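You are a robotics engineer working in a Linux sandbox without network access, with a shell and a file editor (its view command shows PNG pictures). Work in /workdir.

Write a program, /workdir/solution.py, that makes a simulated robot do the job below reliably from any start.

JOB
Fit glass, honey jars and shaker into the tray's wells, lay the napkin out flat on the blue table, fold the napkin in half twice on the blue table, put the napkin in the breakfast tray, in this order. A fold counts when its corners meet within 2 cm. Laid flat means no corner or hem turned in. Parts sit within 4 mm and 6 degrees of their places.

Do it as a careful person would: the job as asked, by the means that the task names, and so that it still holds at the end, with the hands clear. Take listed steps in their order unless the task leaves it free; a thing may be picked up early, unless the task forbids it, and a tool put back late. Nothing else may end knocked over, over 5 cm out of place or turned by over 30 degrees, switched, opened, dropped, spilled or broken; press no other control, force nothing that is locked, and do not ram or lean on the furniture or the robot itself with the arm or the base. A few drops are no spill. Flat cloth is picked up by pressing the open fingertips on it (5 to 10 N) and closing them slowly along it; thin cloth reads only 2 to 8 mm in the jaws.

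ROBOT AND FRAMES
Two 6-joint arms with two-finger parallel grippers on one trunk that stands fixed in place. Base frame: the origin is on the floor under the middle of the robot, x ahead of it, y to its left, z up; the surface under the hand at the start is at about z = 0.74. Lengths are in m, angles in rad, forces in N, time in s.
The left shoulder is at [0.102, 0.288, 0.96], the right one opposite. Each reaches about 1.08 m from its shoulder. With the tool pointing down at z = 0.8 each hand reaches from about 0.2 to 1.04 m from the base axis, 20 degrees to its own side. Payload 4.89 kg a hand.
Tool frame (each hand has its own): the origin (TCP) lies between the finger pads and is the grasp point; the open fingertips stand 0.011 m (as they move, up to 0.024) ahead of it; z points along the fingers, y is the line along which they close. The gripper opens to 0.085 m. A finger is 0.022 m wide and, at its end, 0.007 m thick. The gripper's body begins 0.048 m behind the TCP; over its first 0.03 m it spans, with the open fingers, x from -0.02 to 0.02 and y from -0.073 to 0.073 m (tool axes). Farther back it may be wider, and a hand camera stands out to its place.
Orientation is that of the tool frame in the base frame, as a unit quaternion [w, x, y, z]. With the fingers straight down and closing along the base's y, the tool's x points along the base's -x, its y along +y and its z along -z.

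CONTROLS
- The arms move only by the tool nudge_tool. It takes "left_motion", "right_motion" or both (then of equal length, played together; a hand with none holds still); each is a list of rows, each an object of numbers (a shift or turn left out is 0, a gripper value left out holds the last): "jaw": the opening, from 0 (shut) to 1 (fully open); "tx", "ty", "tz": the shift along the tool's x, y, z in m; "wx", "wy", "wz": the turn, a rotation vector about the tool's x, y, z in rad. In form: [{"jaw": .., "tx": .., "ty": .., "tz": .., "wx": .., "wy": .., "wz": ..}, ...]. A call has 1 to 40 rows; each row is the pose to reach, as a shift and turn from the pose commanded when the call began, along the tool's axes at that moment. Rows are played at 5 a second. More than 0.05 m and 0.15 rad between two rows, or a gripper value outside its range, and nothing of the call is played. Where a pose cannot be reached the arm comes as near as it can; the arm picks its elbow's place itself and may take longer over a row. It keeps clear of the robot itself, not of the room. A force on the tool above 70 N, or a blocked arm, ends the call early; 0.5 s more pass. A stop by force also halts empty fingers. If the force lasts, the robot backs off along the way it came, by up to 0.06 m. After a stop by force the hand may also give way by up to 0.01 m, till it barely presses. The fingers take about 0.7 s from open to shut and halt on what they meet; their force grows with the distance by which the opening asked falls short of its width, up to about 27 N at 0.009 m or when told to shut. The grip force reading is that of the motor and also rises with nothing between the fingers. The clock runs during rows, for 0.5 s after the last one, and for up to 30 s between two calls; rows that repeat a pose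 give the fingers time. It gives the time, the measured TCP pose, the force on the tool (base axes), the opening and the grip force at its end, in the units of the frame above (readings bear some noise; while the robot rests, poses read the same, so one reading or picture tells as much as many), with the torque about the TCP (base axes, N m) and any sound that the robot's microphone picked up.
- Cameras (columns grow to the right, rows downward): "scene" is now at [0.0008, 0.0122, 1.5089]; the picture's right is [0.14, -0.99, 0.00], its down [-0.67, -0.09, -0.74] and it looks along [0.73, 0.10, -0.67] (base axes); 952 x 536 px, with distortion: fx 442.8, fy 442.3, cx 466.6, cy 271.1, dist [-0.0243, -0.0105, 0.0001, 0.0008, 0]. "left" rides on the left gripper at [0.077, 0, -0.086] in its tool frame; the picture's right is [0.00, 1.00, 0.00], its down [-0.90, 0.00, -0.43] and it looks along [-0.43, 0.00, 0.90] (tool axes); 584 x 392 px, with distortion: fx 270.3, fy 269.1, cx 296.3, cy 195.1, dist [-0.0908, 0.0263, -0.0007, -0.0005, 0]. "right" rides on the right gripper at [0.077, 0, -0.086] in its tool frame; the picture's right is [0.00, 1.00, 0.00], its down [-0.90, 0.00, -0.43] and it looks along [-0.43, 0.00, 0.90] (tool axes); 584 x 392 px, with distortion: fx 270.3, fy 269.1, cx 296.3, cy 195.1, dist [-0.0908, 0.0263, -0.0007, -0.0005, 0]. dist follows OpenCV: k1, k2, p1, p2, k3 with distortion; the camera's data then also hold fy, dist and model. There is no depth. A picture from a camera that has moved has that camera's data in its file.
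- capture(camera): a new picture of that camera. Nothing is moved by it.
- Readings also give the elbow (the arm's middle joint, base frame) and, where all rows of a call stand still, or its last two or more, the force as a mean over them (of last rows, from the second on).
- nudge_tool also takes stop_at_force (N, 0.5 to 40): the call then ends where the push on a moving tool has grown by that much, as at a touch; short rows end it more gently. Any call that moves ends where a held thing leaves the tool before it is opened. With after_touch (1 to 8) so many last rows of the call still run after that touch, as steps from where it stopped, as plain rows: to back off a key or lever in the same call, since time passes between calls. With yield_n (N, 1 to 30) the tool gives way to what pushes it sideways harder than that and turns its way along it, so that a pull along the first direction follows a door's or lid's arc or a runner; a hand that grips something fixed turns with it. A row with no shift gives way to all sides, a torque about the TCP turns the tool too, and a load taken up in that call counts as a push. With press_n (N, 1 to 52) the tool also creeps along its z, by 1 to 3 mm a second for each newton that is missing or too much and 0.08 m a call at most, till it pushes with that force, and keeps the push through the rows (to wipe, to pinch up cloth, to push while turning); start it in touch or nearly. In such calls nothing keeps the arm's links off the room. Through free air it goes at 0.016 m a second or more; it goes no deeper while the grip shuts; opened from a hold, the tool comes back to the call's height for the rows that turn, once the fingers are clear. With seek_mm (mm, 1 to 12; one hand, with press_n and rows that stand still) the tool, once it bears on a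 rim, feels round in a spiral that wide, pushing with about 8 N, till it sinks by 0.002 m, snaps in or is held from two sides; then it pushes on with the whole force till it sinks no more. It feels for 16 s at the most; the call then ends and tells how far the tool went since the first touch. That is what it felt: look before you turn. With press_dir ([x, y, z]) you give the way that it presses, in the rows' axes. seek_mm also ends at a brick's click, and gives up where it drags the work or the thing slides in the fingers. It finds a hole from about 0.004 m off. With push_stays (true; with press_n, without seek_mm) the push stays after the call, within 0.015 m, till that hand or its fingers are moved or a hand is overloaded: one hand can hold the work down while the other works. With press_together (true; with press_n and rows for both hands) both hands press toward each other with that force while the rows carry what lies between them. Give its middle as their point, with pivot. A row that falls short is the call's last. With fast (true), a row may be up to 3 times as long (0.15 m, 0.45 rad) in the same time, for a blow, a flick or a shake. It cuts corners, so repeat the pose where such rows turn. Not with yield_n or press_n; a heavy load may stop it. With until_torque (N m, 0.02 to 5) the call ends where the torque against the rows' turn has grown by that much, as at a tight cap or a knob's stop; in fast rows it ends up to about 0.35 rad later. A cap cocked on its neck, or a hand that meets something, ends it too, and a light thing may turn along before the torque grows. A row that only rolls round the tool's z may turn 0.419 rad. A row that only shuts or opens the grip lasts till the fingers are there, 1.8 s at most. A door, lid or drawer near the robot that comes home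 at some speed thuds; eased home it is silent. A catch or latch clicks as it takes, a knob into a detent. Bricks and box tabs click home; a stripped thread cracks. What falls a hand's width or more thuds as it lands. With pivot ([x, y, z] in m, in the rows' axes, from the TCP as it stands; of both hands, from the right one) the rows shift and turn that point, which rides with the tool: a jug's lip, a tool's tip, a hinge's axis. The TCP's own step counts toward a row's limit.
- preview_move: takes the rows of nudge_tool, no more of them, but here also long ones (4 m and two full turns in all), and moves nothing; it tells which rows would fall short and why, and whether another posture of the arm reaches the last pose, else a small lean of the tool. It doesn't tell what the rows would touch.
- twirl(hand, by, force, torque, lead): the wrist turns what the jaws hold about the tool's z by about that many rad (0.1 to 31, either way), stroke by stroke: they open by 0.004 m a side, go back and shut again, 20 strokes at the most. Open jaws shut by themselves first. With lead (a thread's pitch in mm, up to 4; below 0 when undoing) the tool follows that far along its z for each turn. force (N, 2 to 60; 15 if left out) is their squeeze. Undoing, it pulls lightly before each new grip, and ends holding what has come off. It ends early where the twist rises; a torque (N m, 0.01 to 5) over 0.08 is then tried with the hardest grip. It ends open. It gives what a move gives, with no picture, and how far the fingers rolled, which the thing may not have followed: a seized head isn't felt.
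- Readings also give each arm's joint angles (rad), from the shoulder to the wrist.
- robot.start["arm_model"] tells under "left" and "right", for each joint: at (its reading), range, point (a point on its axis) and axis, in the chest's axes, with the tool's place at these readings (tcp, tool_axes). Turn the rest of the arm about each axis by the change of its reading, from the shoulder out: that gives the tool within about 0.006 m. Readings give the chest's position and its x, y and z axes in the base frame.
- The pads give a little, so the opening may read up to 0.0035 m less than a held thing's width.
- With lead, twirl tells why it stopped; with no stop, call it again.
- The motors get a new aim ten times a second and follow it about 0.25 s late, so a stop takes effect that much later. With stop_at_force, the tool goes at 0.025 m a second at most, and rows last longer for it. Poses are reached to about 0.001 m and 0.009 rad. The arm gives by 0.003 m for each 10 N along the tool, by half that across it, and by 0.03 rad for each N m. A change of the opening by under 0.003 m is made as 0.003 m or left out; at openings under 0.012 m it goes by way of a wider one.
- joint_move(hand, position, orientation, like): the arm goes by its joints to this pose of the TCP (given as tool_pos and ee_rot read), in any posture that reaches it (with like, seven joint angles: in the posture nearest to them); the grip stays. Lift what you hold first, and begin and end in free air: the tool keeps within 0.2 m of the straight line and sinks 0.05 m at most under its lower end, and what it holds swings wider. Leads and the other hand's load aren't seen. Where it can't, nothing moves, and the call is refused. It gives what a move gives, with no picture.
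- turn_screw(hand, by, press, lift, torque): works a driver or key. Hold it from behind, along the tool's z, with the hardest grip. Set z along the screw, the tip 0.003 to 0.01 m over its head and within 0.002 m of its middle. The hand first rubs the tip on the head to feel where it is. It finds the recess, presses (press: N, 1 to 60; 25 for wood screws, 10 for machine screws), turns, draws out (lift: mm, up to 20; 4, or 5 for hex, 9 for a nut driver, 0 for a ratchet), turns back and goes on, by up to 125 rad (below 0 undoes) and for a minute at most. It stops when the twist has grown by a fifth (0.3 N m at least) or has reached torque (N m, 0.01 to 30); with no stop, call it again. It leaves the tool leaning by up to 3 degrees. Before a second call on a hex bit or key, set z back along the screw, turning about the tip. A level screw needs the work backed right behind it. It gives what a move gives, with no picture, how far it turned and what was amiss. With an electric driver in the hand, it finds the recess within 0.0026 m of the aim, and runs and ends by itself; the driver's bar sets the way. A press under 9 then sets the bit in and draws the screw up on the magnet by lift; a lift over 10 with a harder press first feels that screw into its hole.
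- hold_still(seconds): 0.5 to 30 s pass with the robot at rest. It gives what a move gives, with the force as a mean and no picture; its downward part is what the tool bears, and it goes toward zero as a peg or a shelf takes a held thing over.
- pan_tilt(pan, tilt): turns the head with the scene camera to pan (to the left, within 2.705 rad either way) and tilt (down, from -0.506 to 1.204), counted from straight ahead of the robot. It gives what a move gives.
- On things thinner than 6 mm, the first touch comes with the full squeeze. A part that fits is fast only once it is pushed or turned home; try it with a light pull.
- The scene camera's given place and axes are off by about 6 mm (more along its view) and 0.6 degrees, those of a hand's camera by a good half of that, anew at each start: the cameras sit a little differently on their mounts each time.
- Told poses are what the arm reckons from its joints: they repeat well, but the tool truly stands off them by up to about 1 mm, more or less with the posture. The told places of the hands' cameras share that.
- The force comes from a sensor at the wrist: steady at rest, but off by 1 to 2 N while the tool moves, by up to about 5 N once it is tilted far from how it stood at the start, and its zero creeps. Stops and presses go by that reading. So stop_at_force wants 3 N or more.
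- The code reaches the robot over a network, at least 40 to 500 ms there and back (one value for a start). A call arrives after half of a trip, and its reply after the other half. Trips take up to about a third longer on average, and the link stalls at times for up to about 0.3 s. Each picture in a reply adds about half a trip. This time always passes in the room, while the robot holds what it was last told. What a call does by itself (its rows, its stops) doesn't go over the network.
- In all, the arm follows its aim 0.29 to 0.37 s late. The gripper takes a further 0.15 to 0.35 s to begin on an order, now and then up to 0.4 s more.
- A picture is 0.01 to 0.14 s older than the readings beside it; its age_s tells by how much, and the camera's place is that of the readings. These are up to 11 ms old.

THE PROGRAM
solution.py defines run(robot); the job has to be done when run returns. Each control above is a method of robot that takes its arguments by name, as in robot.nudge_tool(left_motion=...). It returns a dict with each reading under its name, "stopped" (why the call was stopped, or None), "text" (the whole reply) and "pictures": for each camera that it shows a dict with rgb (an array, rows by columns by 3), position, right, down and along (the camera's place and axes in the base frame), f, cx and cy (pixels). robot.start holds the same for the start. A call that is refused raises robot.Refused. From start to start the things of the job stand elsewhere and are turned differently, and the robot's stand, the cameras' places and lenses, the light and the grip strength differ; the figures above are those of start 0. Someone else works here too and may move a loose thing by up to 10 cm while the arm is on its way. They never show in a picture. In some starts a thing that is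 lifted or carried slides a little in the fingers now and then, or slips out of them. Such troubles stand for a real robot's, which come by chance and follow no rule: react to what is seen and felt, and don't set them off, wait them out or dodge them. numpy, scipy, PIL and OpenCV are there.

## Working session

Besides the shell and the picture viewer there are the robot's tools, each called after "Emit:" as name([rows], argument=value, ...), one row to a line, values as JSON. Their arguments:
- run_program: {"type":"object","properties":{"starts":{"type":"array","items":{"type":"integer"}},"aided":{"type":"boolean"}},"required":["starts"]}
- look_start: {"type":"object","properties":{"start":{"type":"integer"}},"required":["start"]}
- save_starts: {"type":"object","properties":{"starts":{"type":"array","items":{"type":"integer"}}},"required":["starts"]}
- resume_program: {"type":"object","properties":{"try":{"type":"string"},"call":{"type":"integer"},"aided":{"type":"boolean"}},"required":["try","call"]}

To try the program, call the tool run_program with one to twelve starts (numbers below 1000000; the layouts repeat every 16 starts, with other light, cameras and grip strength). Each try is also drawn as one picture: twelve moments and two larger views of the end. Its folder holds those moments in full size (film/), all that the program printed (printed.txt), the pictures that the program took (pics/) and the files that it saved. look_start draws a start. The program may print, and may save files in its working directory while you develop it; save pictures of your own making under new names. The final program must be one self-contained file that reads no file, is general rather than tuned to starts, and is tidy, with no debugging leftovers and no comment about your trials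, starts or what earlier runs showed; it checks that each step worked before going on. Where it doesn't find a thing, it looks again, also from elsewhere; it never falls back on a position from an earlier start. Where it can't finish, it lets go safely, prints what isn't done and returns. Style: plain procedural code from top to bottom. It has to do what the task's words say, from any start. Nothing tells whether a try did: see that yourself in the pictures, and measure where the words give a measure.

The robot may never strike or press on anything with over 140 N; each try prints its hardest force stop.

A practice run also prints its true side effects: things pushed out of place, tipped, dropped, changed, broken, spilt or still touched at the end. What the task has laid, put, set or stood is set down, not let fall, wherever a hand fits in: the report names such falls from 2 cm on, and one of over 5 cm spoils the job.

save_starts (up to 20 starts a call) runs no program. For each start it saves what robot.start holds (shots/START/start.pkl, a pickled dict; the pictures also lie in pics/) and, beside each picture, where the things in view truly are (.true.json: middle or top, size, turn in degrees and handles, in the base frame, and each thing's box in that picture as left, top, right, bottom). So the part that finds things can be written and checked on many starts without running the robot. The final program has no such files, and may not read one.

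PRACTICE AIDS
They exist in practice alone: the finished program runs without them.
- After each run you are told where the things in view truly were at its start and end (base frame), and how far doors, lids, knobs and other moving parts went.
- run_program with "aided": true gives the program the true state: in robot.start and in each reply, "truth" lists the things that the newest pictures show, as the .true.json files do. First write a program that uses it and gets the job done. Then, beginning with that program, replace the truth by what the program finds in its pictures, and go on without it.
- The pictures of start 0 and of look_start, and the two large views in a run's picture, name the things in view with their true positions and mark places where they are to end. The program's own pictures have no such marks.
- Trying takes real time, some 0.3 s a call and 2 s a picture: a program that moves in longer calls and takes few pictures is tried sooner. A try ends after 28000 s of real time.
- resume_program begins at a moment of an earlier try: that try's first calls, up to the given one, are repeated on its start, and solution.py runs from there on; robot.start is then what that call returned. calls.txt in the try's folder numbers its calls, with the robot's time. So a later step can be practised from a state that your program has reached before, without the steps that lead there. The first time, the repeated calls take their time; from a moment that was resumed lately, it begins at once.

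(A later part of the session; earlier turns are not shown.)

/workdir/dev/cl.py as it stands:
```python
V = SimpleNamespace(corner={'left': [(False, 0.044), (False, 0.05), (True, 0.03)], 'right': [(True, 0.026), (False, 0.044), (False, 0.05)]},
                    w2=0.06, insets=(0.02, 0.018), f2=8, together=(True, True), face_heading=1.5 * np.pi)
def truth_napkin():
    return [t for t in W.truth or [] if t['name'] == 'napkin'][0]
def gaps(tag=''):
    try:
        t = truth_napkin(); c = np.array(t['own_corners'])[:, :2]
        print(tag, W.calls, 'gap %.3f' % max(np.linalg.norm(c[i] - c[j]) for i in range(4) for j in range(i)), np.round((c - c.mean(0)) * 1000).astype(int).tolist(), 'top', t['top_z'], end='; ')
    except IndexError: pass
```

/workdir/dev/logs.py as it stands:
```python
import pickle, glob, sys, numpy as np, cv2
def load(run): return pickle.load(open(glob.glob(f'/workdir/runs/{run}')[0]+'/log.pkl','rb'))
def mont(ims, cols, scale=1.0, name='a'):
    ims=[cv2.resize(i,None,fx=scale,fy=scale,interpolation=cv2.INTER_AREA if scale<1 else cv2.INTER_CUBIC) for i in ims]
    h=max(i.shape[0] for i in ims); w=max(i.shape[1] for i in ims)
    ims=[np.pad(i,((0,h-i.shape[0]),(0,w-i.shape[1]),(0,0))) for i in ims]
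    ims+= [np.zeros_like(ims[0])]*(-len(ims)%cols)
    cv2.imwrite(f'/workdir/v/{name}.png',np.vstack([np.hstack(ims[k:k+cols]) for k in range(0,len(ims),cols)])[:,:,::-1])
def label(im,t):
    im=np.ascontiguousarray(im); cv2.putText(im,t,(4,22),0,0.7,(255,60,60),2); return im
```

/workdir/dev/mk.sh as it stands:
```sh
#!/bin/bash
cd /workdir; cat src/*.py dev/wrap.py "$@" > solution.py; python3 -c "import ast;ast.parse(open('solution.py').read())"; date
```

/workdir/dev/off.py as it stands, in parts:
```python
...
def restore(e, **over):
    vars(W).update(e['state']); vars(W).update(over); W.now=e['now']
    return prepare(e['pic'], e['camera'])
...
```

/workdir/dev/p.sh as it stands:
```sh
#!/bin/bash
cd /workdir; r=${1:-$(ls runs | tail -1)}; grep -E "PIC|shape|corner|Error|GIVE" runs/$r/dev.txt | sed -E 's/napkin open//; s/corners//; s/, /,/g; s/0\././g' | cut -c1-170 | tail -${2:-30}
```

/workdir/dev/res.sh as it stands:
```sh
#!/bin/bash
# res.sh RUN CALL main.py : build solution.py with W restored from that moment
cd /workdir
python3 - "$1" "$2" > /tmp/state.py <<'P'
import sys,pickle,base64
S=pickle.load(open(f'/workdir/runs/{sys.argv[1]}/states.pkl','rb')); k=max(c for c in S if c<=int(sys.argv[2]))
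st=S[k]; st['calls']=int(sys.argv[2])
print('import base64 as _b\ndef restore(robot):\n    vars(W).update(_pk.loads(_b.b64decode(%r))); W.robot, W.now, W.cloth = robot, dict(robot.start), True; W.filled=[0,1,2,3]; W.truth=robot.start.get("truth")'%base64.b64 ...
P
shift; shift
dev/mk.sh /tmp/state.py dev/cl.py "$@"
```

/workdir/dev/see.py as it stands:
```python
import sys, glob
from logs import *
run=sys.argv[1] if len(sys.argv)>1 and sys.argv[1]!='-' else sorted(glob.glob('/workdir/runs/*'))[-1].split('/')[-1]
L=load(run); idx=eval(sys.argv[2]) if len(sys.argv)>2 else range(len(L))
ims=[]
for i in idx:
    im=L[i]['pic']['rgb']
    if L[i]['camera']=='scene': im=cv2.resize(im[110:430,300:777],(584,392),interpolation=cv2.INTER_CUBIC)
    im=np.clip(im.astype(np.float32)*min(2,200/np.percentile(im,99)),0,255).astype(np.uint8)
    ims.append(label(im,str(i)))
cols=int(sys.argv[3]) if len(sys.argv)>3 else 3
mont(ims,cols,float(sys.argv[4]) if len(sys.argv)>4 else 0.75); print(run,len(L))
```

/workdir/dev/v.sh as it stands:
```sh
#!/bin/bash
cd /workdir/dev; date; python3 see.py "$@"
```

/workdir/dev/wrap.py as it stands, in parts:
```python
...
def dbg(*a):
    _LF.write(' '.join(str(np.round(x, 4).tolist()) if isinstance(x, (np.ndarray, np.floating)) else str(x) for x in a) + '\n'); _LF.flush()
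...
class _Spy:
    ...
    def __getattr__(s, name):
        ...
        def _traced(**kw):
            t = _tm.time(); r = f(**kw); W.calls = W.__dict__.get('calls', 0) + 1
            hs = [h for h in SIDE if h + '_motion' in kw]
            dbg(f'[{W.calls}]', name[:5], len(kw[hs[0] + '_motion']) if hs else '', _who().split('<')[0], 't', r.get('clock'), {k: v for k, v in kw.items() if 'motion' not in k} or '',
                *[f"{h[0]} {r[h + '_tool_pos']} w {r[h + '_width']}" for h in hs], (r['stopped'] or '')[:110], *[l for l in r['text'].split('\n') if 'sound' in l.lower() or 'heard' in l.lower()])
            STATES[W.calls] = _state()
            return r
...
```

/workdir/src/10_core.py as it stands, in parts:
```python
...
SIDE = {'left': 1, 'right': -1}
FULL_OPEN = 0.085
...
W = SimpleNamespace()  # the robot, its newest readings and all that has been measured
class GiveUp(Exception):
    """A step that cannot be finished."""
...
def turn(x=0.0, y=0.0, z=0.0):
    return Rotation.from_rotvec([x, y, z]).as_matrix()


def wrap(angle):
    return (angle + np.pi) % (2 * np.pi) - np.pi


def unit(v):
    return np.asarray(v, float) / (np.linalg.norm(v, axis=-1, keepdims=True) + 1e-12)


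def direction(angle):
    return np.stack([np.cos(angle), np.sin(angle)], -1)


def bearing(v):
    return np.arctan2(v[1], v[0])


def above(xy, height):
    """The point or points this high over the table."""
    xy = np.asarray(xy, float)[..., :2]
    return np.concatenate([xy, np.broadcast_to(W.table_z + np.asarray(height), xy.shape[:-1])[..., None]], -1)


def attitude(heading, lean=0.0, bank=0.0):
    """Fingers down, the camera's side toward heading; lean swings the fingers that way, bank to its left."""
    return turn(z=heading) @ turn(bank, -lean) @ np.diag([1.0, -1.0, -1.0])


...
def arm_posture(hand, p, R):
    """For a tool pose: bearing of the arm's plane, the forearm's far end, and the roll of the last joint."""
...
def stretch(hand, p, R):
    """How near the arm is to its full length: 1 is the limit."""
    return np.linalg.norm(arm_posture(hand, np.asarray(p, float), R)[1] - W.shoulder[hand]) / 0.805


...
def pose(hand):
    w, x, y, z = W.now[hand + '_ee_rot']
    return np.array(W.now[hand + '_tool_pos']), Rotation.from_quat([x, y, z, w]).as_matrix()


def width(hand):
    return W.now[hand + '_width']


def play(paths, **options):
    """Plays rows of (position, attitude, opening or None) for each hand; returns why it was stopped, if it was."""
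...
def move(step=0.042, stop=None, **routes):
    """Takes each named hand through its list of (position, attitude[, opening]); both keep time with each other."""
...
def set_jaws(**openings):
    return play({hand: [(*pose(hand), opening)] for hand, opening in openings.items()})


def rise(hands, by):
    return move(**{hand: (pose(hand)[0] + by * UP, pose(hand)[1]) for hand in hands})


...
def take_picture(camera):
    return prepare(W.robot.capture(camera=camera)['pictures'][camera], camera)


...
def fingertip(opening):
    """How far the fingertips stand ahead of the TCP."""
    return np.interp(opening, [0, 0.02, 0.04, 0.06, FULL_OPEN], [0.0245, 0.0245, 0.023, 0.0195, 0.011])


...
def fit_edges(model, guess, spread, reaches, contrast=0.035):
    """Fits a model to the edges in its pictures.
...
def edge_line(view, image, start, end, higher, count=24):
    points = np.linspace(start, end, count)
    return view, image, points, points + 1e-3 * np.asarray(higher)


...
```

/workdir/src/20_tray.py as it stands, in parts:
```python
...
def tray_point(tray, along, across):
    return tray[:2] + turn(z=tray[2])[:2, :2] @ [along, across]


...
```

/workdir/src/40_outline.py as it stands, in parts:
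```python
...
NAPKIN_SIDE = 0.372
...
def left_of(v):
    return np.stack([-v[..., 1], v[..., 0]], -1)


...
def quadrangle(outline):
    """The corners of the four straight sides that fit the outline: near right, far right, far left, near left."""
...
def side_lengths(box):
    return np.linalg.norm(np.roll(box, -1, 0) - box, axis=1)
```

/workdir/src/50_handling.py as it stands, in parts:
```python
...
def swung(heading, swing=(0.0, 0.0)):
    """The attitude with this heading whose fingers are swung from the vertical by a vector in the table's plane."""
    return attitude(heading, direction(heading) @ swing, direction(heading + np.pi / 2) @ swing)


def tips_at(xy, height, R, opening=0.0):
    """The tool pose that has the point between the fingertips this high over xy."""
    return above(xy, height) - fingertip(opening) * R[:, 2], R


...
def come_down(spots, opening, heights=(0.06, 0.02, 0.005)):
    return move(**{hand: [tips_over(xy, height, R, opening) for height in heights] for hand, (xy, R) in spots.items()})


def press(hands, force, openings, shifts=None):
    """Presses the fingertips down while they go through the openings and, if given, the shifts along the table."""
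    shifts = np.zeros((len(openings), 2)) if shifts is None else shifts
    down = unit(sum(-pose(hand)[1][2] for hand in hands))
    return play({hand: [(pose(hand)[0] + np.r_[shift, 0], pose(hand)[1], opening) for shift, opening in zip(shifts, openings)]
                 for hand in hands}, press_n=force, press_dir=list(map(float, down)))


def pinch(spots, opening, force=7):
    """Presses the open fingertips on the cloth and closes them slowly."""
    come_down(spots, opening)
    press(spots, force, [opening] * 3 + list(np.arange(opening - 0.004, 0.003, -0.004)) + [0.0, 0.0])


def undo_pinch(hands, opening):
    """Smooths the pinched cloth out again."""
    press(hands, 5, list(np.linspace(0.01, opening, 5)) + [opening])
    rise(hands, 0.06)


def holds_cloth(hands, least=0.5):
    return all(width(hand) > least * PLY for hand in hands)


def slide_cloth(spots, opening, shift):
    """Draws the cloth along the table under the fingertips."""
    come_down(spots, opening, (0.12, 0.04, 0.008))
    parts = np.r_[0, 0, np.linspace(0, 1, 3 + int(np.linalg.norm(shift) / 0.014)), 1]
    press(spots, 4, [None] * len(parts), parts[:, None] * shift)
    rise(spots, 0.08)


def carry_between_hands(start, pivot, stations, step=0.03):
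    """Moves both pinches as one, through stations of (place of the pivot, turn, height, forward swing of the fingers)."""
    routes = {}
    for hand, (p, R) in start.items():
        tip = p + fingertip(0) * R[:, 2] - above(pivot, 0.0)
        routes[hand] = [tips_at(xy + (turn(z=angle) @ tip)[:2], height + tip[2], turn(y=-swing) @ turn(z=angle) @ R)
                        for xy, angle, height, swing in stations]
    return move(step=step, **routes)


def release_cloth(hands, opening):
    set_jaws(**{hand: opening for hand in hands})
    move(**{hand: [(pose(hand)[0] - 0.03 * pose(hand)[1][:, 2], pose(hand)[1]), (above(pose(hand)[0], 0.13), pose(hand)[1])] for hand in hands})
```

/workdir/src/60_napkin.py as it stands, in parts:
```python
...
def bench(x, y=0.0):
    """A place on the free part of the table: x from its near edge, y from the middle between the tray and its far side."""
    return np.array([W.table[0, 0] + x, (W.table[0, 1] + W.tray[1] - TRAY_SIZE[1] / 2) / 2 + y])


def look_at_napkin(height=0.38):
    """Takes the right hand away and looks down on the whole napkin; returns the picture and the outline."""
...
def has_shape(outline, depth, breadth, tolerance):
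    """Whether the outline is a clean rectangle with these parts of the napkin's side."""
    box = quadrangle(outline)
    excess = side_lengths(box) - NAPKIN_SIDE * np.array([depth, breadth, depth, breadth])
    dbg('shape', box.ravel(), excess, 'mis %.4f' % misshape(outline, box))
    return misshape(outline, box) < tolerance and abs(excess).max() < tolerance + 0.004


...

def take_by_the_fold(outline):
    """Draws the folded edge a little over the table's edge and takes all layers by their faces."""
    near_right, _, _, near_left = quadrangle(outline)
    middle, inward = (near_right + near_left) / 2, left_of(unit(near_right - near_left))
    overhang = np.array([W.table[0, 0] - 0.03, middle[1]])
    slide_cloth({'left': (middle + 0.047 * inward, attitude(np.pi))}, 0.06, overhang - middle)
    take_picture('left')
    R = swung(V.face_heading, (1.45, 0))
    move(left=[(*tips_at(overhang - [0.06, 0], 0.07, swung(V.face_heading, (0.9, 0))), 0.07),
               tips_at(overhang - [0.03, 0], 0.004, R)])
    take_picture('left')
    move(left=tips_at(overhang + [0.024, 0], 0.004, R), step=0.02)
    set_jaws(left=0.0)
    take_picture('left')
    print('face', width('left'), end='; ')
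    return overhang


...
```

View /workdir/v/a.png

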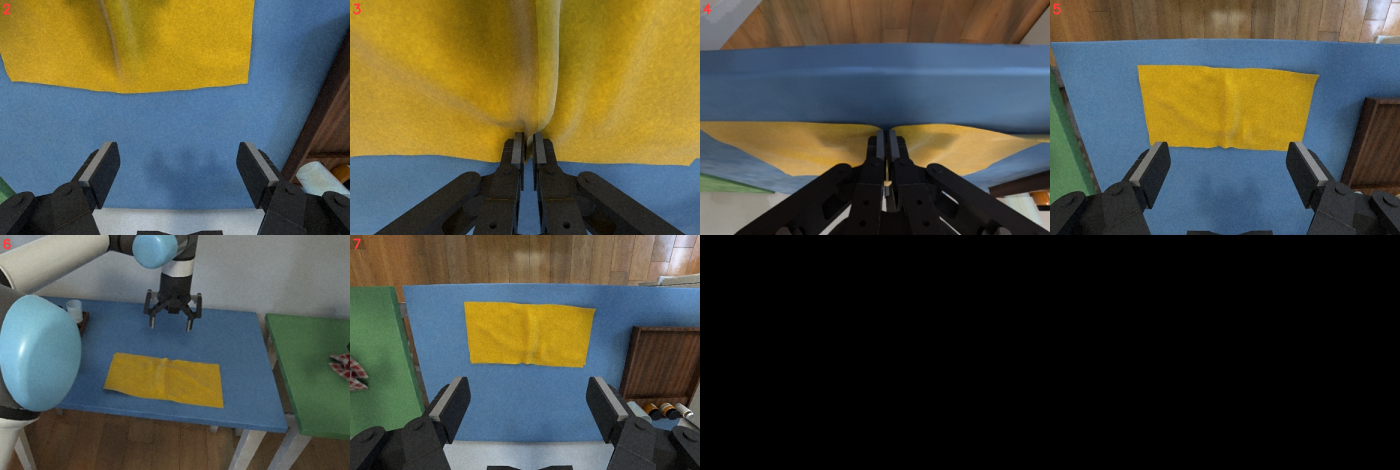

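```bash
cd /workdir; python3 - <<'E'
s=open('src/50_handling.py').read()
a=s.index('def press('); b=s.index('def pinch(')
s=s[:a]+'''def press(hands, force, rows):
    """Presses the fingertips down while they go through rows of (opening, shift along the table, turn)."""
    down = unit(sum(-pose(hand)[1][2] for hand in hands))
    return play({hand: [(pose(hand)[0] + np.r_[shift, 0], turn(z=angle) @ pose(hand)[1], opening) for opening, shift, angle in rows]
                 for hand in hands}, press_n=force, press_dir=list(map(float, down)))


def in_place(openings):
    return [(opening, (0, 0), 0) for opening in openings]


'''+s[b:]
s=s.replace("press(spots, force, [opening] * 3 + list(np.arange(opening - 0.004, 0.003, -0.004)) + [0.0, 0.0])","press(spots, force, in_place([opening] * 3 + list(np.arange(opening - 0.004, 0.003, -0.004)) + [0.0, 0.0]))")
s=s.replace("press(hands, 5, list(np.linspace(0.01, opening, 5)) + [opening])","press(hands, 5, in_place([*np.linspace(0.01, opening, 5), opening]))")
a=s.index('def slide_cloth('); b=s.index('def carry_between_hands(')
s=s[:a]+'''def slide_cloth(spots, opening, shift, angle=0.0):
    """Draws and turns the cloth on the table under the fingertips."""
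    come_down(spots, opening, (0.12, 0.04, 0.008))
    count = 3 + int(max(np.linalg.norm(shift) / 0.014, abs(angle) / 0.09))
    press(spots, 4, [(None, part * shift, part * angle) for part in (0, 0, *np.linspace(0, 1, count), 1)])
    rise(spots, 0.08)


'''+s[b:]
open('src/50_handling.py','w').write(s)
s=open('src/60_napkin.py').read()
a=s.index('def take_by_the_fold(')
s=s[:a]+'''OVERHANG, GRIP_DEPTH = 0.028, 0.021


def far_end(box):
    """The middle of the box's far side, and the way toward it."""
    far = (box[1] + box[2]) / 2
    return far, unit(far - (box[0] + box[3]) / 2)


def bring_to_edge(box, length, hold):
    """Slides the napkin, pressed at hold from the box's first and last corner, till these stand out over the near edge."""
    for attempt in range(4):
        far, ahead = far_end(box)
        near, yaw = far - length * ahead, bearing(ahead)
        dbg('edge', near, yaw)
        if attempt and abs(W.table[0, 0] - OVERHANG - near[0]) < 0.005 and abs(yaw) < 0.05:
            return box
        spot = near + hold * ahead
        goal = np.array([W.table[0, 0] - OVERHANG + hold, bench(0, 0.04)[1]])
        slide_cloth({'left': (spot, attitude(np.pi + yaw))}, 0.075, goal - spot, -yaw)
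        W.napkin = goal + [length / 2 - hold, 0]
        box = quadrangle(look_at_napkin(0.15 + 0.6 * length)[1])
    raise GiveUp('the napkin could not be brought to the edge')


def fold_over(box):
    """Takes the overhanging end by its corners and lays it on the far end."""
    far, ahead = far_end(box)
    half = np.linalg.norm(box[2] - box[1]) / 2 - 0.017

    def carry(*stations, step=0.03, opening=None):
        move(step=step, **{hand: [(*tips_at(far - back * ahead + side * half * left_of(ahead), height, swung(bearing(ahead) + side * np.pi / 2, swing * ahead)), opening)
                                  for back, height, swing in stations] for hand, side in SIDE.items()})

    reach = NAPKIN_SIDE - GRIP_DEPTH
    move(left=(above(far - reach * ahead + [0, 0.16], 0.2), attitude(np.pi / 2)), right=(above(far - reach * ahead - [0, 0.16], 0.2), attitude(-np.pi / 2)))
    carry((reach + 0.08, 0.07, 0.9), (reach + 0.05, 0.002, 1.45), step=0.042, opening=0.065)
    take_picture('left')
    carry((reach, 0.002, 1.45), step=0.02)
    set_jaws(left=0.0, right=0.0)
    print('faces', width('left'), width('right'), end='; ')
    take_picture('left')
    carry((reach + 0.095, 0.03, 1.1))
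    far = far - 0.098 * ahead
    carry((0.29, 0.11, 0.7), (0.2, 0.155, 0.1), (0.11, 0.115, -0.3))
    take_picture('scene')
    view = take_picture('left')
    sides = (box[2] - box[1]) / 2

    def model(x):
        u, v = direction(x[2]), left_of(direction(x[2])) * np.linalg.norm(sides)
        return [edge_line(view, view.warmth, above(x[:2] - 0.9 * v, 0.003), above(x[:2] + 0.9 * v, 0.003), np.r_[-u, 0], 32),
                edge_line(view, view.warmth, above(x[:2] + v - 0.12 * u, 0.003), above(x[:2] + v - 0.01 * u, 0.003), np.r_[-left_of(u), 0])]

    x, on_edge, seen = fit_edges(model, [*far, bearing(ahead)], [0.02, 0.02, 0.1], (30, 8, 3))
    dbg('edge far', far, bearing(ahead), x, on_edge, seen)
    if (on_edge > 10).all():
        far, ahead = x[:2], direction(x[2])
    carry((0.045, 0.045, -V.end_swing), (GRIP_DEPTH + V.short, 0.008, -V.end_swing), step=0.02)
    take_picture('left')
    release_cloth(SIDE, 0.012)
    W.napkin = far - NAPKIN_SIDE / 4 * ahead


def draw_into_tray(box, length):
    """Takes the overhanging fold by its faces and draws the napkin after it, over the rim onto the tray's open floor."""
    far, ahead = far_end(box)
    grip = far - (length - GRIP_DEPTH) * ahead

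    def station(xy, height, trail, swing):
        return tips_at(xy, height, swung(trail - np.pi / 2, swing * direction(trail)))

    def in_tray(across, height, swing):
        return station(tray_point(W.tray, -0.038, across), height, W.tray[2] - np.pi / 2, swing)

    move(left=[(*station(grip - 0.08 * ahead, 0.07, bearing(ahead), 0.9), 0.07), station(grip - 0.05 * ahead, 0.004, bearing(ahead), 1.45)])
    move(left=station(grip, 0.004, bearing(ahead), 1.45), step=0.02)
    set_jaws(left=0.0)
    take_picture('left')
    print('face', width('left'), end='; ')
    move(step=0.025, left=[station(grip + [0.01, 0.0], 0.06, 0.0, 0.9), station(grip + [0.07, 0.12], 0.08, -0.8, 0.8), in_tray(-0.22, 0.08, 0.8)])
    take_picture('scene')
    move(step=0.02, left=[in_tray(-0.02, 0.06, 0.7), in_tray(0.05, 0.03, 0.55), in_tray(0.07, 0.02, 0.5)])
    take_picture('scene')
    take_picture('left')
    release_cloth(['left'], 0.016)
    move(left=(above(tray_point(W.tray, -0.08, 0), 0.26), attitude(np.pi, 0.1), FULL_OPEN))
    take_picture('left')
'''
open('src/60_napkin.py','w').write(s)
E
sed -i 's/grep -E "PIC|shape|corner|Error|GIVE"/grep -E "PIC|shape|corner|^edge|Error|GIVE"/' dev/p.sh
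cat > dev/c6.py <<'E'
def _main(robot):
    restore(robot); W.napkin = np.array([0.75, -0.02]); V.end_swing = 0.35; V.short = 0.0
    view, outline = look_at_napkin()
    fold_over(bring_to_edge(np.roll(quadrangle(outline), 1, 0), NAPKIN_SIDE, 0.17))
    view, outline = look_at_napkin(0.25); gaps('fold2')
    if has_shape(outline, 0.5, 0.5, 0.016):
        box = quadrangle(outline); length = side_lengths(box)[::2].mean()
        draw_into_tray(bring_to_edge(box, length, 0.05), length); gaps('tray')
E
dev/res.sh 025_start0 145 dev/c6.py; cd dev; cat > t9.py <<'E'
from off import *
e=load('029_start0')[0]; restore(e)
for sw in (0.3,0.5,0.7):
  for x in (0.77,0.89):
    p,R=tips_at([x,0.50],0.02,swung(np.pi,(0,-sw))); print(sw,x,np.round(arm_posture('left',p,R)[1],3),round(stretch('left',p,R),3))
for h,s in SIDE.items():
  for x in (0.83,0.81):
    p,R=tips_at([x,0.0+s*0.076],0.008,swung(s*np.pi/2,(-0.35,0))); print(h,x,round(stretch(h,p,R),3),arm_posture(h,p,R)[2])
E
python3 t9.py
```

```text
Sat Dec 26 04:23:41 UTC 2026
0.3 0.77 [0.626 0.663 1.027] 0.769
0.3 0.89 [0.751 0.671 1.025] 0.916
0.5 0.77 [0.623 0.704 1.018] 0.786
0.5 0.89 [0.748 0.713 1.015] 0.931
0.7 0.77 [0.623 0.742 1.002] 0.808
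0.7 0.89 [0.747 0.752 0.998] 0.949
left 0.83 1.027 1.3495679220214212
left 0.81 1.004 1.344667883590875
right 0.83 1.027 -1.3495679220214212
right 0.81 1.004 -1.344667883590875
```

```bash
cd /workdir; python3 - <<'E'
s=open('src/60_napkin.py').read()
s=s.replace('''    carry((reach + 0.095, 0.03, 1.1))
    far = far - 0.098 * ahead
    carry((0.29, 0.11, 0.7), (0.2, 0.155, 0.1), (0.11, 0.115, -0.3))
''','''    carry((reach + 0.1, 0.08, 0.8))
    far = far - 0.13 * ahead
    carry((0.27, 0.13, 0.5), (0.2, 0.16, 0.1), (0.11, 0.12, -0.25))
''')
open('src/60_napkin.py','w').write(s)
E
sed -i 's/V.end_swing = 0.35/V.end_swing = 0.3/' dev/c6.py; dev/res.sh 025_start0 145 dev/c6.py
```

```text
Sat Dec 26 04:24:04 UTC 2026
```

Emit:
resume_program(try="025_start0", call=145, aided=true)

```text
start 0: the program ran to its end; ended at 283 s after 22 calls; force stops 0; side effects: none; picture: runs/030_start0/film.png
truly, at the start (base frame, m): breakfast tray middle [0.878, 0.423, 0.755], turned -180.0 degrees; juice glass middle [0.939, 0.218, 0.783], turned -108.0 degrees; honey jar middle [0.807, 0.239, 0.77], turned -107.0 degrees; honey jar middle [0.906, 0.116, 0.77], turned -121.0 degrees; salt shaker middle [0.81, 0.12, 0.773], turned -73.0 degrees; napkin middle [0.823, -0.12, 0.759], its own corners [[0.855, -0.084, 0.74], [0.915, -0.179, 0.743], [0.846, -0.227, 0.741], [0.706, -0.003, 0.742]], 25% lying open; blue table top [0.89, 0.1, 0.74], turned 0.0 degrees; breakfast tray top [0.84, 0.423, 0.746], turned -180.0 degrees; back right burner knob middle [0.522, 0.836, 0.869], turned to 0.0 degrees (shut 0.0, open 180.0)
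truly, at the end (base frame, m): breakfast tray middle [0.878, 0.423, 0.755], turned -180.0 degrees; juice glass middle [1.0, 0.337, 0.789], turned -103.0 degrees; honey jar middle [0.999, 0.404, 0.776], turned -153.0 degrees; honey jar middle [0.999, 0.466, 0.776], turned -52.0 degrees; salt shaker middle [0.999, 0.52, 0.779], turned -15.0 degrees; napkin middle [0.756, -0.003, 0.74], its own corners [[0.578, 0.098, 0.729], [0.949, 0.068, 0.744], [0.953, 0.067, 0.741], [0.581, 0.096, 0.726]], 49% lying open; blue table top [0.89, 0.1, 0.74], turned 0.0 degrees; breakfast tray top [0.84, 0.423, 0.746], turned -180.0 degrees
truly, parts that move: back right burner knob turns from 0 (shut) to 180 (open) degrees: 0 at the start, 0 to 0 on the way, 0 at the end
GIVEUP the napkin could not be brought to the edge
```

```bash
cd /workdir; dev/p.sh; dev/v.sh - "range(1,min(17,len(L)))" 4 0.6
```

```text
[147] PIC 0 left look_at_napkin  .5 top .745  [[.839,.169,.742],[.837,-.206,.744],[.836,-.21,.741],[.836,.168,.741]]
edge [.7467,.165] -1.5825
[152] PIC 1 left look_at_napkin<bring_to_edge  .49 top .757  [[.58,.108,.731],[.949,.059,.744],[.953,.058,.741],[.582,.106,.729]]
edge [.5666,.0223] -.1451
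[157] PIC 2 left look_at_napkin<bring_to_edge  .49 top .76  [[.579,.1,.73],[.949,.065,.744],[.953,.064,.741],[.581,.098,.727]]
edge [.5672,.0149] -.1074
[162] PIC 3 left look_at_napkin<bring_to_edge  .49 top .761  [[.579,.099,.729],[.949,.066,.744],[.953,.065,.741],[.581,.096,.727]]
edge [.5679,.0136] -.0998
[167] PIC 4 left look_at_napkin<bring_to_edge  .49 top .759  [[.578,.098,.729],[.949,.068,.744],[.953,.067,.741],[.581,.096,.726]]
GIVEUP the napkin could not be brought to the edge
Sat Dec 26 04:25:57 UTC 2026
030_start0 5
```

View /workdir/v/a.png

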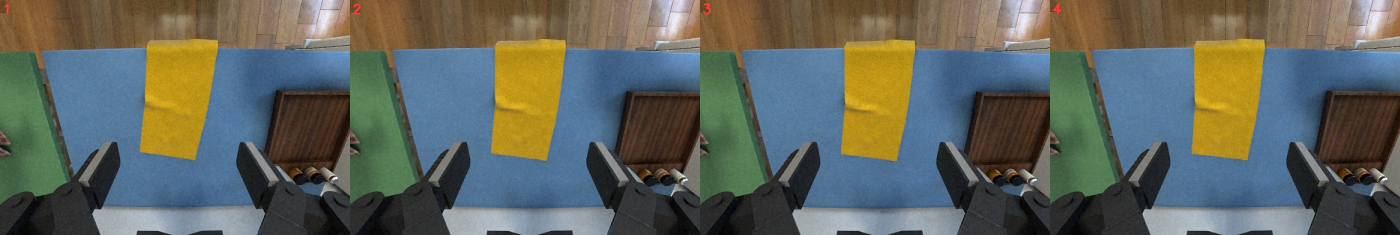

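```bash
cd /workdir; python3 - <<'E'
s=open('src/50_handling.py').read()
a=s.index('def press('); b=s.index('def in_place(')
s=s[:a]+'''def press(hands, force, rows):
    """Presses the fingertips down while they go, as one, through rows of (opening, shift along the table, turn)."""
    down = unit(sum(-pose(hand)[1][2] for hand in hands))
    middle = np.mean([p + 0.02 * R[:, 2] for p, R in map(pose, hands)], 0)
    return play({hand: [(middle + np.r_[shift, 0] + turn(z=angle) @ (pose(hand)[0] - middle), turn(z=angle) @ pose(hand)[1], opening)
                        for opening, shift, angle in rows] for hand in hands}, press_n=force, press_dir=list(map(float, down)))


'''+s[b:]
open('src/50_handling.py','w').write(s)
s=open('src/60_napkin.py').read()
a=s.index('def bring_to_edge('); b=s.index('def fold_over(')
s=s[:a]+'''def bring_to_edge(box, length):
    """Slides the napkin till the side from the box's last corner to its first stands out a little over the near edge."""
    for attempt in range(4):
        far, ahead = far_end(box)
        near, yaw = far - length * ahead, bearing(ahead)
        dbg('edge', near, yaw)
        if attempt and abs(W.table[0, 0] - OVERHANG - near[0]) < 0.005 and abs(yaw) < 0.07:
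            return box
        if length > 0.75 * NAPKIN_SIDE:
            hold, R = 0.18, attitude(np.pi + yaw, -0.35)
            spots = {'right': (near + 0.055 * ahead, R), 'left': (near + 0.305 * ahead, R)}
        else:
            hold, spots = 0.05, {'left': (near + 0.05 * ahead, attitude(np.pi + yaw))}
        goal = np.array([W.table[0, 0] - OVERHANG + hold, bench(0, 0.04)[1]])
        slide_cloth(spots, 0.06, goal - near - hold * ahead, -yaw)
        W.napkin = goal + [length / 2 - hold, 0]
        box = quadrangle(look_at_napkin(0.15 + 0.6 * length)[1])
    raise GiveUp('the napkin could not be brought to the edge')


'''+s[b:]
open('src/60_napkin.py','w').write(s)
E
sed -i 's/np.roll(quadrangle(outline), 1, 0), NAPKIN_SIDE, 0.17)/np.roll(quadrangle(outline), -1, 0), NAPKIN_SIDE)/; s/length, 0.05)/length)/' dev/c6.py; dev/res.sh 025_start0 145 dev/c6.py
```

```text
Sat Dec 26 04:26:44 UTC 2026
```

Emit:
resume_program(try="025_start0", call=145, aided=true)

```text
start 0: the program ran to its end; ended at 283 s after 23 calls; force stops 0; side effects: none; picture: runs/031_start0/film.png
truly, at the start (base frame, m): breakfast tray middle [0.878, 0.423, 0.755], turned -180.0 degrees; juice glass middle [0.939, 0.218, 0.783], turned -108.0 degrees; honey jar middle [0.807, 0.239, 0.77], turned -107.0 degrees; honey jar middle [0.906, 0.116, 0.77], turned -121.0 degrees; salt shaker middle [0.81, 0.12, 0.773], turned -73.0 degrees; napkin middle [0.823, -0.12, 0.759], its own corners [[0.855, -0.084, 0.74], [0.915, -0.179, 0.743], [0.846, -0.227, 0.741], [0.706, -0.003, 0.742]], 25% lying open; blue table top [0.89, 0.1, 0.74], turned 0.0 degrees; breakfast tray top [0.84, 0.423, 0.746], turned -180.0 degrees; back right burner knob middle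 [0.522, 0.836, 0.869], turned to 0.0 degrees (shut 0.0, open 180.0)
truly, at the end (base frame, m): breakfast tray middle [0.878, 0.423, 0.755], turned -180.0 degrees; juice glass middle [1.0, 0.337, 0.789], turned -103.0 degrees; honey jar middle [0.999, 0.404, 0.776], turned -153.0 degrees; napkin middle [0.754, -0.003, 0.739], its own corners [[0.946, -0.083, 0.742], [0.578, -0.1, 0.723], [0.588, -0.1, 0.711], [0.945, -0.08, 0.741]], 48% lying open; blue table top [0.89, 0.1, 0.74], turned 0.0 degrees; breakfast tray top [0.84, 0.423, 0.746], turned -180.0 degrees
truly, parts that move: back right burner knob turns from 0 (shut) to 180 (open) degrees: 0 at the start, 0 to 0 on the way, 0 at the end
faces 0.0 0.0; fold2 168 gap 0.368 [[182, 8], [-186, -9], [-176, -9], [181, 11]] top 0.745;
```

```bash
cd /workdir; dev/p.sh; dev/v.sh - "range(1,min(17,len(L)))" 4 0.6
```

```text
[147] PIC 0 left look_at_napkin  .5 top .745  [[.839,.169,.742],[.837,-.206,.744],[.836,-.21,.741],[.836,.168,.741]]
edge [.7424,-.2042] 1.5591
[152] PIC 1 left look_at_napkin<bring_to_edge  .48 top .745  [[.946,-.083,.742],[.578,-.1,.723],[.588,-.1,.711],[.945,-.08,.741]]
edge [.5677,-.0078] .0429
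[155] PIC 2 left fold_over  .48 top .745  [[.946,-.083,.742],[.578,-.1,.723],[.588,-.1,.711],[.945,-.08,.741]]
[158] PIC 3 left fold_over  .48 top .745  [[.946,-.083,.742],[.578,-.1,.723],[.588,-.1,.711],[.945,-.08,.741]]
[161] PIC 4 scene fold_over  .48 top .745  [[.946,-.083,.742],[.578,-.1,.723],[.588,-.1,.711],[.945,-.08,.741]]
[162] PIC 5 left fold_over  .48 top .745  [[.946,-.083,.742],[.578,-.1,.723],[.588,-.1,.711],[.945,-.08,.741]]
edge far [.8095,.0026] .0429 [.822,.0038,.0477] [2,24] [27,24]
[164] PIC 6 left fold_over  .48 top .745  [[.946,-.083,.742],[.578,-.1,.723],[.588,-.1,.711],[.945,-.08,.741]]
[168] PIC 7 left look_at_napkin  .48 top .745  [[.946,-.083,.742],[.578,-.1,.723],[.588,-.1,.711],[.945,-.08,.741]]
shape [.601,-.0997,.9457,-.0849,.9342,.1005,.601,.0862] [.159,-.0002,.1475,-.0001] mis .0027
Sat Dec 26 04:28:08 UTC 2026
031_start0 8
```

View /workdir/v/a.png

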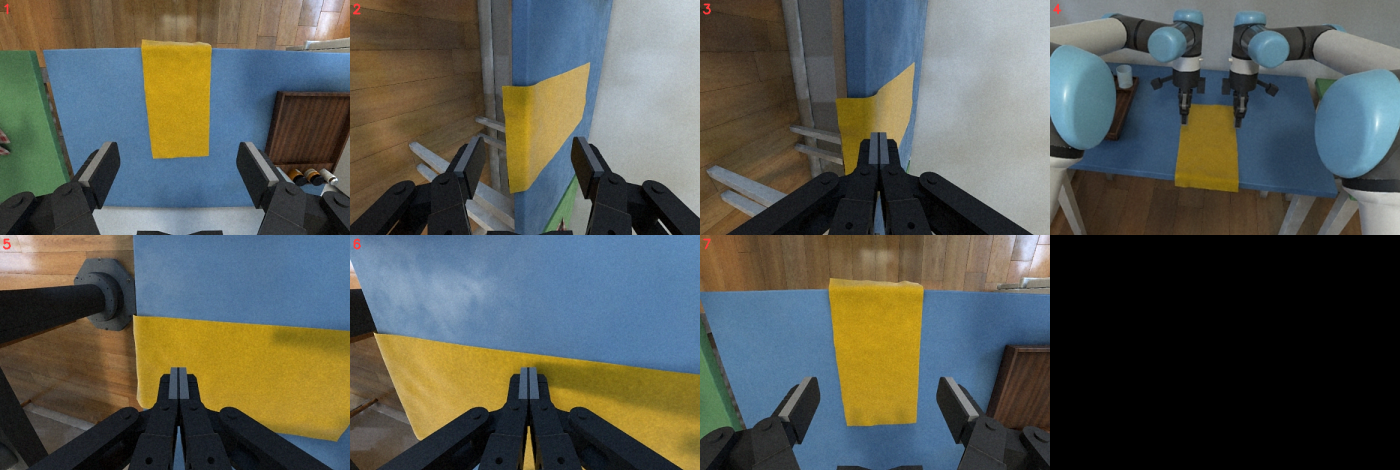

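```bash
cd /workdir; grep -E "^\[15[3-9]\] nudge" runs/031_start0/dev.txt | cut -c1-200; dev/v.sh - "[2,3]" 2 1.2
```

```text
[153] nudge 12 fold_over t 263.3  l [0.5884, 0.1531, 0.9405] w 0.0852 r [0.5904, -0.1659, 0.9401] w 0.0852 
[154] nudge 11 carry t 265.8  l [0.4941, 0.0651, 0.81] w 0.0651 r [0.5006, -0.0873, 0.8112] w 0.0651 stopped in row 10 (left hand): the arm was blocked (arm near the other arm); the commanded pose is 
[156] nudge 5 carry t 267.4  l [0.5258, 0.0666, 0.7782] w 0.0651 r [0.5394, -0.085, 0.7718] w 0.0651 
[157] nudge 1 set_jaws t 269.1  l [0.5258, 0.0666, 0.7781] w 0.0 r [0.5394, -0.0849, 0.7718] w 0.0 
[159] nudge 4 carry t 270.8  l [0.4679, 0.0636, 0.8373] w 0.0 r [0.4744, -0.0879, 0.8372] w 0.0 
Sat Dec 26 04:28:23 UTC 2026
031_start0 8
```

View /workdir/v/a.png

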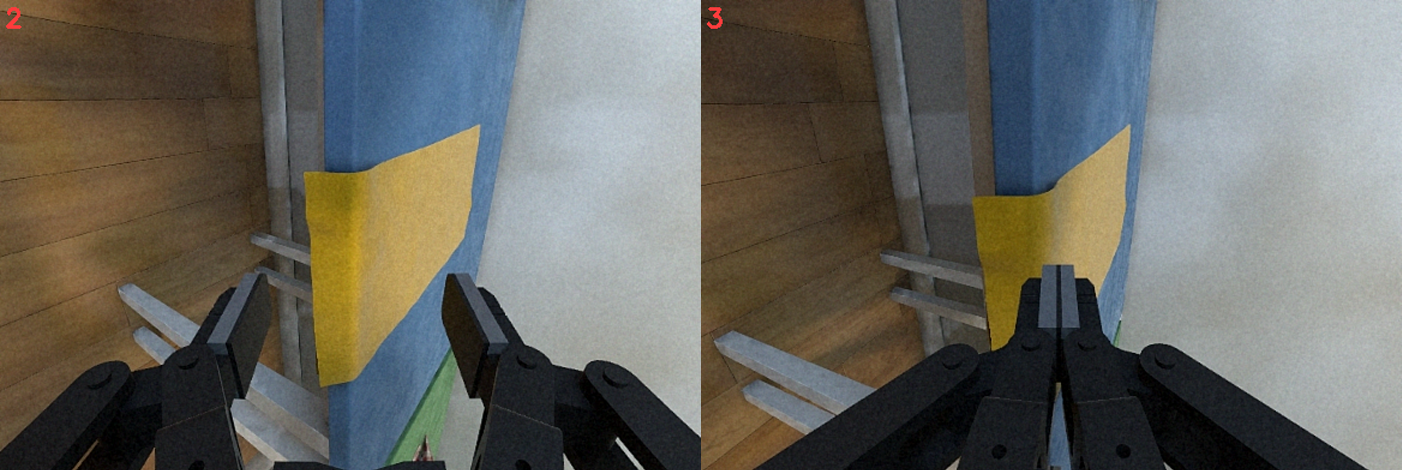

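```bash
cd /workdir; python3 - <<'E'
s=open('src/60_napkin.py').read()
s=s.replace("OVERHANG, GRIP_DEPTH = 0.028, 0.021","OVERHANG, GRIP_DEPTH = 0.025, 0.018")
s=s.replace("< 0.005 and abs(yaw) < 0.07","< 0.004 and abs(yaw) < 0.05")
a=s.index("    half = np.linalg.norm(box[2]"); b=s.index("    take_picture('scene')\n    view = take")
s=s[:a]+'''    half, reach = np.linalg.norm(box[2] - box[1]) / 2 - 0.017, NAPKIN_SIDE - GRIP_DEPTH
    deeper = {hand: W.table[0, 0] - 0.007 - (far - reach * ahead + side * half * left_of(ahead))[0] for hand, side in SIDE.items()}

    def station(hand, back, height, swing):
        R = swung(bearing(ahead) + SIDE[hand] * np.pi / 2, swing * ahead)
        tip = above(far - back * ahead + SIDE[hand] * half * left_of(ahead), height) + deeper[hand] * R[:, 2]
        R = R @ turn(y=-V.splay)
        return tip - fingertip(0) * R[:, 2], R

    def carry(*stations, step=0.03, opening=None):
        return move(step=step, **{hand: [(*station(hand, *place), opening) for place in stations] for hand in SIDE})

    move(left=(above(far - reach * ahead + [0, 0.18], 0.2), attitude(np.pi / 2)), right=(above(far - reach * ahead - [0, 0.18], 0.2), attitude(-np.pi / 2)))
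    if carry((reach + 0.07, 0.07, 0.9), (reach + 0.045, 0.001, 1.66), step=0.042, opening=0.065):
        raise GiveUp('blocked')
    carry((reach, 0.001, 1.66), step=0.02)
    take_picture('left')
    set_jaws(left=0.0, right=0.0)
    print('faces', width('left'), width('right'), end='; ')
    take_picture('left')
    if not holds_cloth(SIDE):
        raise GiveUp('missed')
    carry((reach + 0.1, 0.08, 0.8))
    far = far - 0.13 * ahead
    carry((0.27, 0.13, 0.5), (0.2, 0.16, 0.1), (0.11, 0.12, -0.25))
'''+s[b:]
s=s.replace("(GRIP_DEPTH + V.short, 0.008, -V.end_swing)","(GRIP_DEPTH + V.short, 0.012, -V.end_swing)")
s=s.replace("grip = far - (length - GRIP_DEPTH) * ahead","grip = np.array([W.table[0, 0] - 0.004, (far - length * ahead)[1]])")
open('src/60_napkin.py','w').write(s)
E
sed -i 's/V.end_swing = 0.3;/V.end_swing = 0.3; V.splay = 0.4;/' dev/c6.py; cd dev; cat > t9.py <<'E'
from off import *
e=load('029_start0')[0]; restore(e)
for h,s in SIDE.items():
  for sw in (1.66,-0.3):
    R=swung(s*np.pi/2,(sw,0))@turn(y=-0.4); print(h,sw,R[:,2].round(2),arm_posture(h,*tips_at([0.59,s*0.076],0,R)))
E
python3 t9.py
```

```text
left 1.66 [ 0.92 -0.39  0.08] (np.float64(-0.3322187767479073), array([0.39699128, 0.30377054, 0.61837062]), np.float64(1.5999241359361633))
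left -0.3 [-0.27 -0.39 -0.88] (np.float64(-0.17131619397950582), array([0.58934116, 0.32843487, 0.99675407]), np.float64(1.3893972819683003))
right 1.66 [0.92 0.39 0.08] (np.float64(0.3322187767479073), array([ 0.39699128, -0.30377054,  0.61837062]), np.float64(-1.5999241359361633))
right -0.3 [-0.27  0.39 -0.88] (np.float64(0.17131619397950582), array([ 0.58934116, -0.32843487,  0.99675407]), np.float64(-1.3893972819683003))
```

```bash
cd /workdir; dev/res.sh 025_start0 145 dev/c6.py
```

```text
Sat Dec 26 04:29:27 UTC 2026
```

Emit:
resume_program(try="025_start0", call=145, aided=true)

```text
start 0: the program ran to its end; ended at 271 s after 13 calls; force stops 0; side effects: none; picture: runs/032_start0/film.png
truly, at the start (base frame, m): breakfast tray middle [0.878, 0.423, 0.755], turned -180.0 degrees; juice glass middle [0.939, 0.218, 0.783], turned -108.0 degrees; honey jar middle [0.807, 0.239, 0.77], turned -107.0 degrees; honey jar middle [0.906, 0.116, 0.77], turned -121.0 degrees; salt shaker middle [0.81, 0.12, 0.773], turned -73.0 degrees; napkin middle [0.823, -0.12, 0.759], its own corners [[0.855, -0.084, 0.74], [0.915, -0.179, 0.743], [0.846, -0.227, 0.741], [0.706, -0.003, 0.742]], 25% lying open; blue table top [0.89, 0.1, 0.74], turned 0.0 degrees; breakfast tray top [0.84, 0.423, 0.746], turned -180.0 degrees; back right burner knob middle [0.522, 0.836, 0.869], turned to 0.0 degrees (shut 0.0, open 180.0)
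truly, at the end (base frame, m): breakfast tray middle [0.878, 0.423, 0.755], turned -180.0 degrees; juice glass middle [1.0, 0.337, 0.789], turned -103.0 degrees; honey jar middle [0.999, 0.404, 0.776], turned -153.0 degrees; honey jar middle [0.999, 0.466, 0.776], turned -52.0 degrees; salt shaker middle [0.999, 0.52, 0.779], turned -15.0 degrees; napkin middle [0.757, -0.003, 0.739], its own corners [[0.949, -0.083, 0.742], [0.578, -0.099, 0.727], [0.582, -0.1, 0.717], [0.948, -0.081, 0.741]], 49% lying open; blue table top [0.89, 0.1, 0.74], turned 0.0 degrees
truly, parts that move: back right burner knob turns from 0 (shut) to 180 (open) degrees: 0 at the start, 0 to 0 on the way, 0 at the end
faces 0.0 0.0; GIVEUP missed
```

```bash
cd /workdir; dev/p.sh; grep -i stopped runs/$(ls runs | tail -1)/dev.txt | cut -c1-220; dev/v.sh - "range(2,min(14,len(L)))" 4 0.6
```

```text
[147] PIC 0 left look_at_napkin  .5 top .745  [[.839,.169,.742],[.837,-.206,.744],[.836,-.21,.741],[.836,.168,.741]]
edge [.7424,-.2042] 1.5591
[152] PIC 1 left look_at_napkin<bring_to_edge  .49 top .745  [[.949,-.083,.742],[.578,-.099,.727],[.582,-.1,.717],[.948,-.081,.741]]
edge [.5713,-.0073] .0409
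[156] PIC 2 left fold_over  .49 top .745  [[.949,-.083,.742],[.578,-.099,.727],[.582,-.1,.717],[.948,-.081,.741]]
[158] PIC 3 left fold_over  .49 top .745  [[.949,-.083,.742],[.578,-.099,.727],[.582,-.1,.717],[.948,-.081,.741]]
GIVEUP missed
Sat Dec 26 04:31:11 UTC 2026
032_start0 4
```

View /workdir/v/a.png

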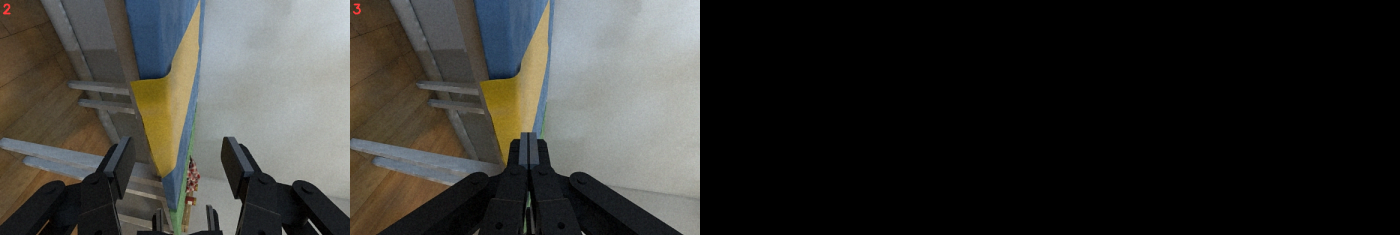

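```bash
cd /workdir; grep -E "^\[15[3-9]\] nudge" runs/032_start0/dev.txt | cut -c1-200; python3 - <<'E'
import pickle,numpy as np
L=pickle.load(open('/workdir/runs/032_start0/log.pkl','rb')); n=L[2]['now']
print({k:v for k,v in n.items() if k not in('text','arm_model')}); print(n['text'][:900])
S=pickle.load(open('/workdir/shots/0/start.pkl','rb')); print(S['arm_model']['left']['range'])
E
```

```text
[153] nudge 12 fold_over t 265.2  l [0.5896, 0.1741, 0.9407] w 0.0852 r [0.5897, -0.1865, 0.9398] w 0.0852 
[154] nudge 15 carry t 268.5  l [0.5162, 0.0749, 0.7706] w 0.0651 r [0.5177, -0.0931, 0.7777] w 0.0651 
[155] nudge 4 carry t 269.5  l [0.52, 0.0738, 0.7693] w 0.0651 r [0.5203, -0.0927, 0.7765] w 0.0651 
[157] nudge 1 set_jaws t 271.3  l [0.5199, 0.0738, 0.7694] w 0.0 r [0.5202, -0.0927, 0.7766] w 0.0 
{'stopped': None, 'clock': 269.5, 'left_tool_pos': [0.52, 0.0738, 0.7693], 'left_ee_rot': [0.529, 0.625, 0.456, 0.35], 'left_ft_force': [-1.6, 1.1, 0.4], 'left_ft_torque': [0.02, -0.05, -0.09], 'left_width': 0.0651, 'left_grasp_force': 0.0, 'left_joint angles': [0.449, 1.237, 0.0, 2.145, 4.754, 1.662, -1.506], 'left_elbow': [0.419, 0.239, 1.0991], 'right_tool_pos': [0.5203, -0.0927, 0.7765], 'right_ee_rot': [-0.532, 0.649, -0.444, 0.314], 'right_ft_force': [-2.3, 6.1, -6.5], 'right_ft_torque': [0.21, -0.93, -0.82], 'right_width': 0.0651, 'right_grasp_force': 0.1, 'right_joint angles': [0.333, 1.204, 0.0, 2.229, 4.761, 1.47, -1.527], 'right_elbow': [0.433, -0.2831, 1.1119], "left joints allow a turn about the tool's z of": [1.396, -4.538], "right joints allow a turn about the tool's z of": [4.538, -1.396], 'chest position': [0.0001, -0.0, 0.9599], 'chest axes': [[1.0, 0.0, 0.0], [0.0, 1.0, 0.0], [0.0, 0.0, 1.0]], 'head pan, tilt': [0.14, 0.74], 'left hand out of reach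, approached as far as the arm can': 'row 1 (row 1: joint 4 at its end (1 is at the shoulder); short by 0.012 m and 0.07 rad)', 'right hand out of reach, approached as far as the arm can': 'row 1 (row 1: joint 4 at its end (1 is at the shoulder); short by 0.014 m and 0.087 rad)'}
clock: 269.5
left_tool_pos: [0.52, 0.0738, 0.7693]
left_ee_rot: [0.529, 0.625, 0.456, 0.35]
left_ft_force: [-1.6, 1.1, 0.4]
left_ft_torque: [0.02, -0.05, -0.09]
left_width: 0.0651
left_grasp_force: 0.0
left_joint angles: [0.449, 1.237, 0.0, 2.145, 4.754, 1.662, -1.506]
left_elbow: [0.419, 0.239, 1.0991]
left hand out of reach, approached as far as the arm can: row 1 (row 1: joint 4 at its end (1 is at the shoulder); short by 0.012 m and 0.07 rad)
right_tool_pos: [0.5203, -0.0927, 0.7765]
right_ee_rot: [-0.532, 0.649, -0.444, 0.314]
right_ft_force: [-2.3, 6.1, -6.5]
right_ft_torque: [0.21, -0.93, -0.82]
right_width: 0.0651
right_grasp_force: 0.1
right_joint angles: [0.333, 1.204, 0.0, 2.229, 4.761, 1.47, -1.527]
right_elbow: [0.433, -0.2831, 1.1119]
right hand out of reach, approached as far as the arm can: row 1 (row 1: joint 4 at its end (1 is at the shoulder); short by 0.014 m and 0.08
[[-2.96706, 2.96706], [-1.65806, 1.95477], [0.0, 0.0], [0.03491, 2.86234], [-1.15192, 4.76475], [-2.96706, 2.96706], [-3.05433, 3.05433]]
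```

```bash
cd /workdir; python3 - <<'E'
s=open('src/50_handling.py').read()
a=s.index('def carry_between_hands(')
s=s[:a]+'''def scoop_at_edge(places):
    """Lifts drooping cloth at the table's near edge with the lower finger, then shuts on it; places holds each hand's y and attitude."""
    def route(hand, *stations):
        y, R = places[hand]
        lower, x = -np.sign(R[2, 1]) * R[:, 1], W.table[0, 0] - 0.003 - 0.011 * abs(R[0, 0])
        return [(tips_at([x - away, y], height, R, opening)[0] - opening / 2 * lower, R, opening) for away, height, opening in stations]

    if (move(**{hand: route(hand, (0.055, 0.03, 0.06), (0.05, -0.036, 0.06)) for hand in places})
            or move(step=0.012, **{hand: route(hand, (0.0, -0.036, 0.06), (0.0, -0.008, 0.06)) for hand in places})):
        return False
    take_picture('left')
    play({hand: route(hand, *[(0.0, 0.001 - 0.15 * opening, opening) for opening in (*np.linspace(0.05, 0.0, 6), 0.0, 0.0)]) for hand in places})
    print('faces', [width(hand) for hand in places], end='; ')
    take_picture('left')
    return holds_cloth(places)


'''+s[a:]
open('src/50_handling.py','w').write(s)
s=open('src/60_napkin.py').read()
a=s.index("    if carry((reach + 0.07"); b=s.index("    carry((reach + 0.1, 0.08")
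s=s[:a]+'''    if not scoop_at_edge({hand: ((far - reach * ahead + side * half * left_of(ahead))[1], station(hand, 0, 0, 1.3)[1]) for hand, side in SIDE.items()}):
        raise GiveUp('missed')
'''+s[b:]
a=s.index("    move(left=[(*station(grip - 0.08"); b=s.index("    move(step=0.025, left=[station(grip + [0.01")
s=s[:a]+'''    move(left=station(grip - [0.03, 0], 0.15, 0.0, 0.6))
    if not scoop_at_edge({'left': (grip[1], station(grip, 0, bearing(ahead), 1.3)[1])}):
        raise GiveUp('missed')
'''+s[b:]
open('src/60_napkin.py','w').write(s)
s=open('dev/wrap.py').read()
s=s.replace("if 'sound' in l.lower() or 'heard' in l.lower()])","if 'sound' in l.lower() or 'heard' in l.lower()], *['SHORT ' + l[:5] + l[57:150] for l in r['text'].split('\\n') if 'out of reach' in l])")
open('dev/wrap.py','w').write(s)
E
sed -i 's/|^edge|/|^edge|stopped|SHORT|/' dev/p.sh; dev/res.sh 025_start0 145 dev/c6.py
```

```text
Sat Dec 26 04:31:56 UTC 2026
```

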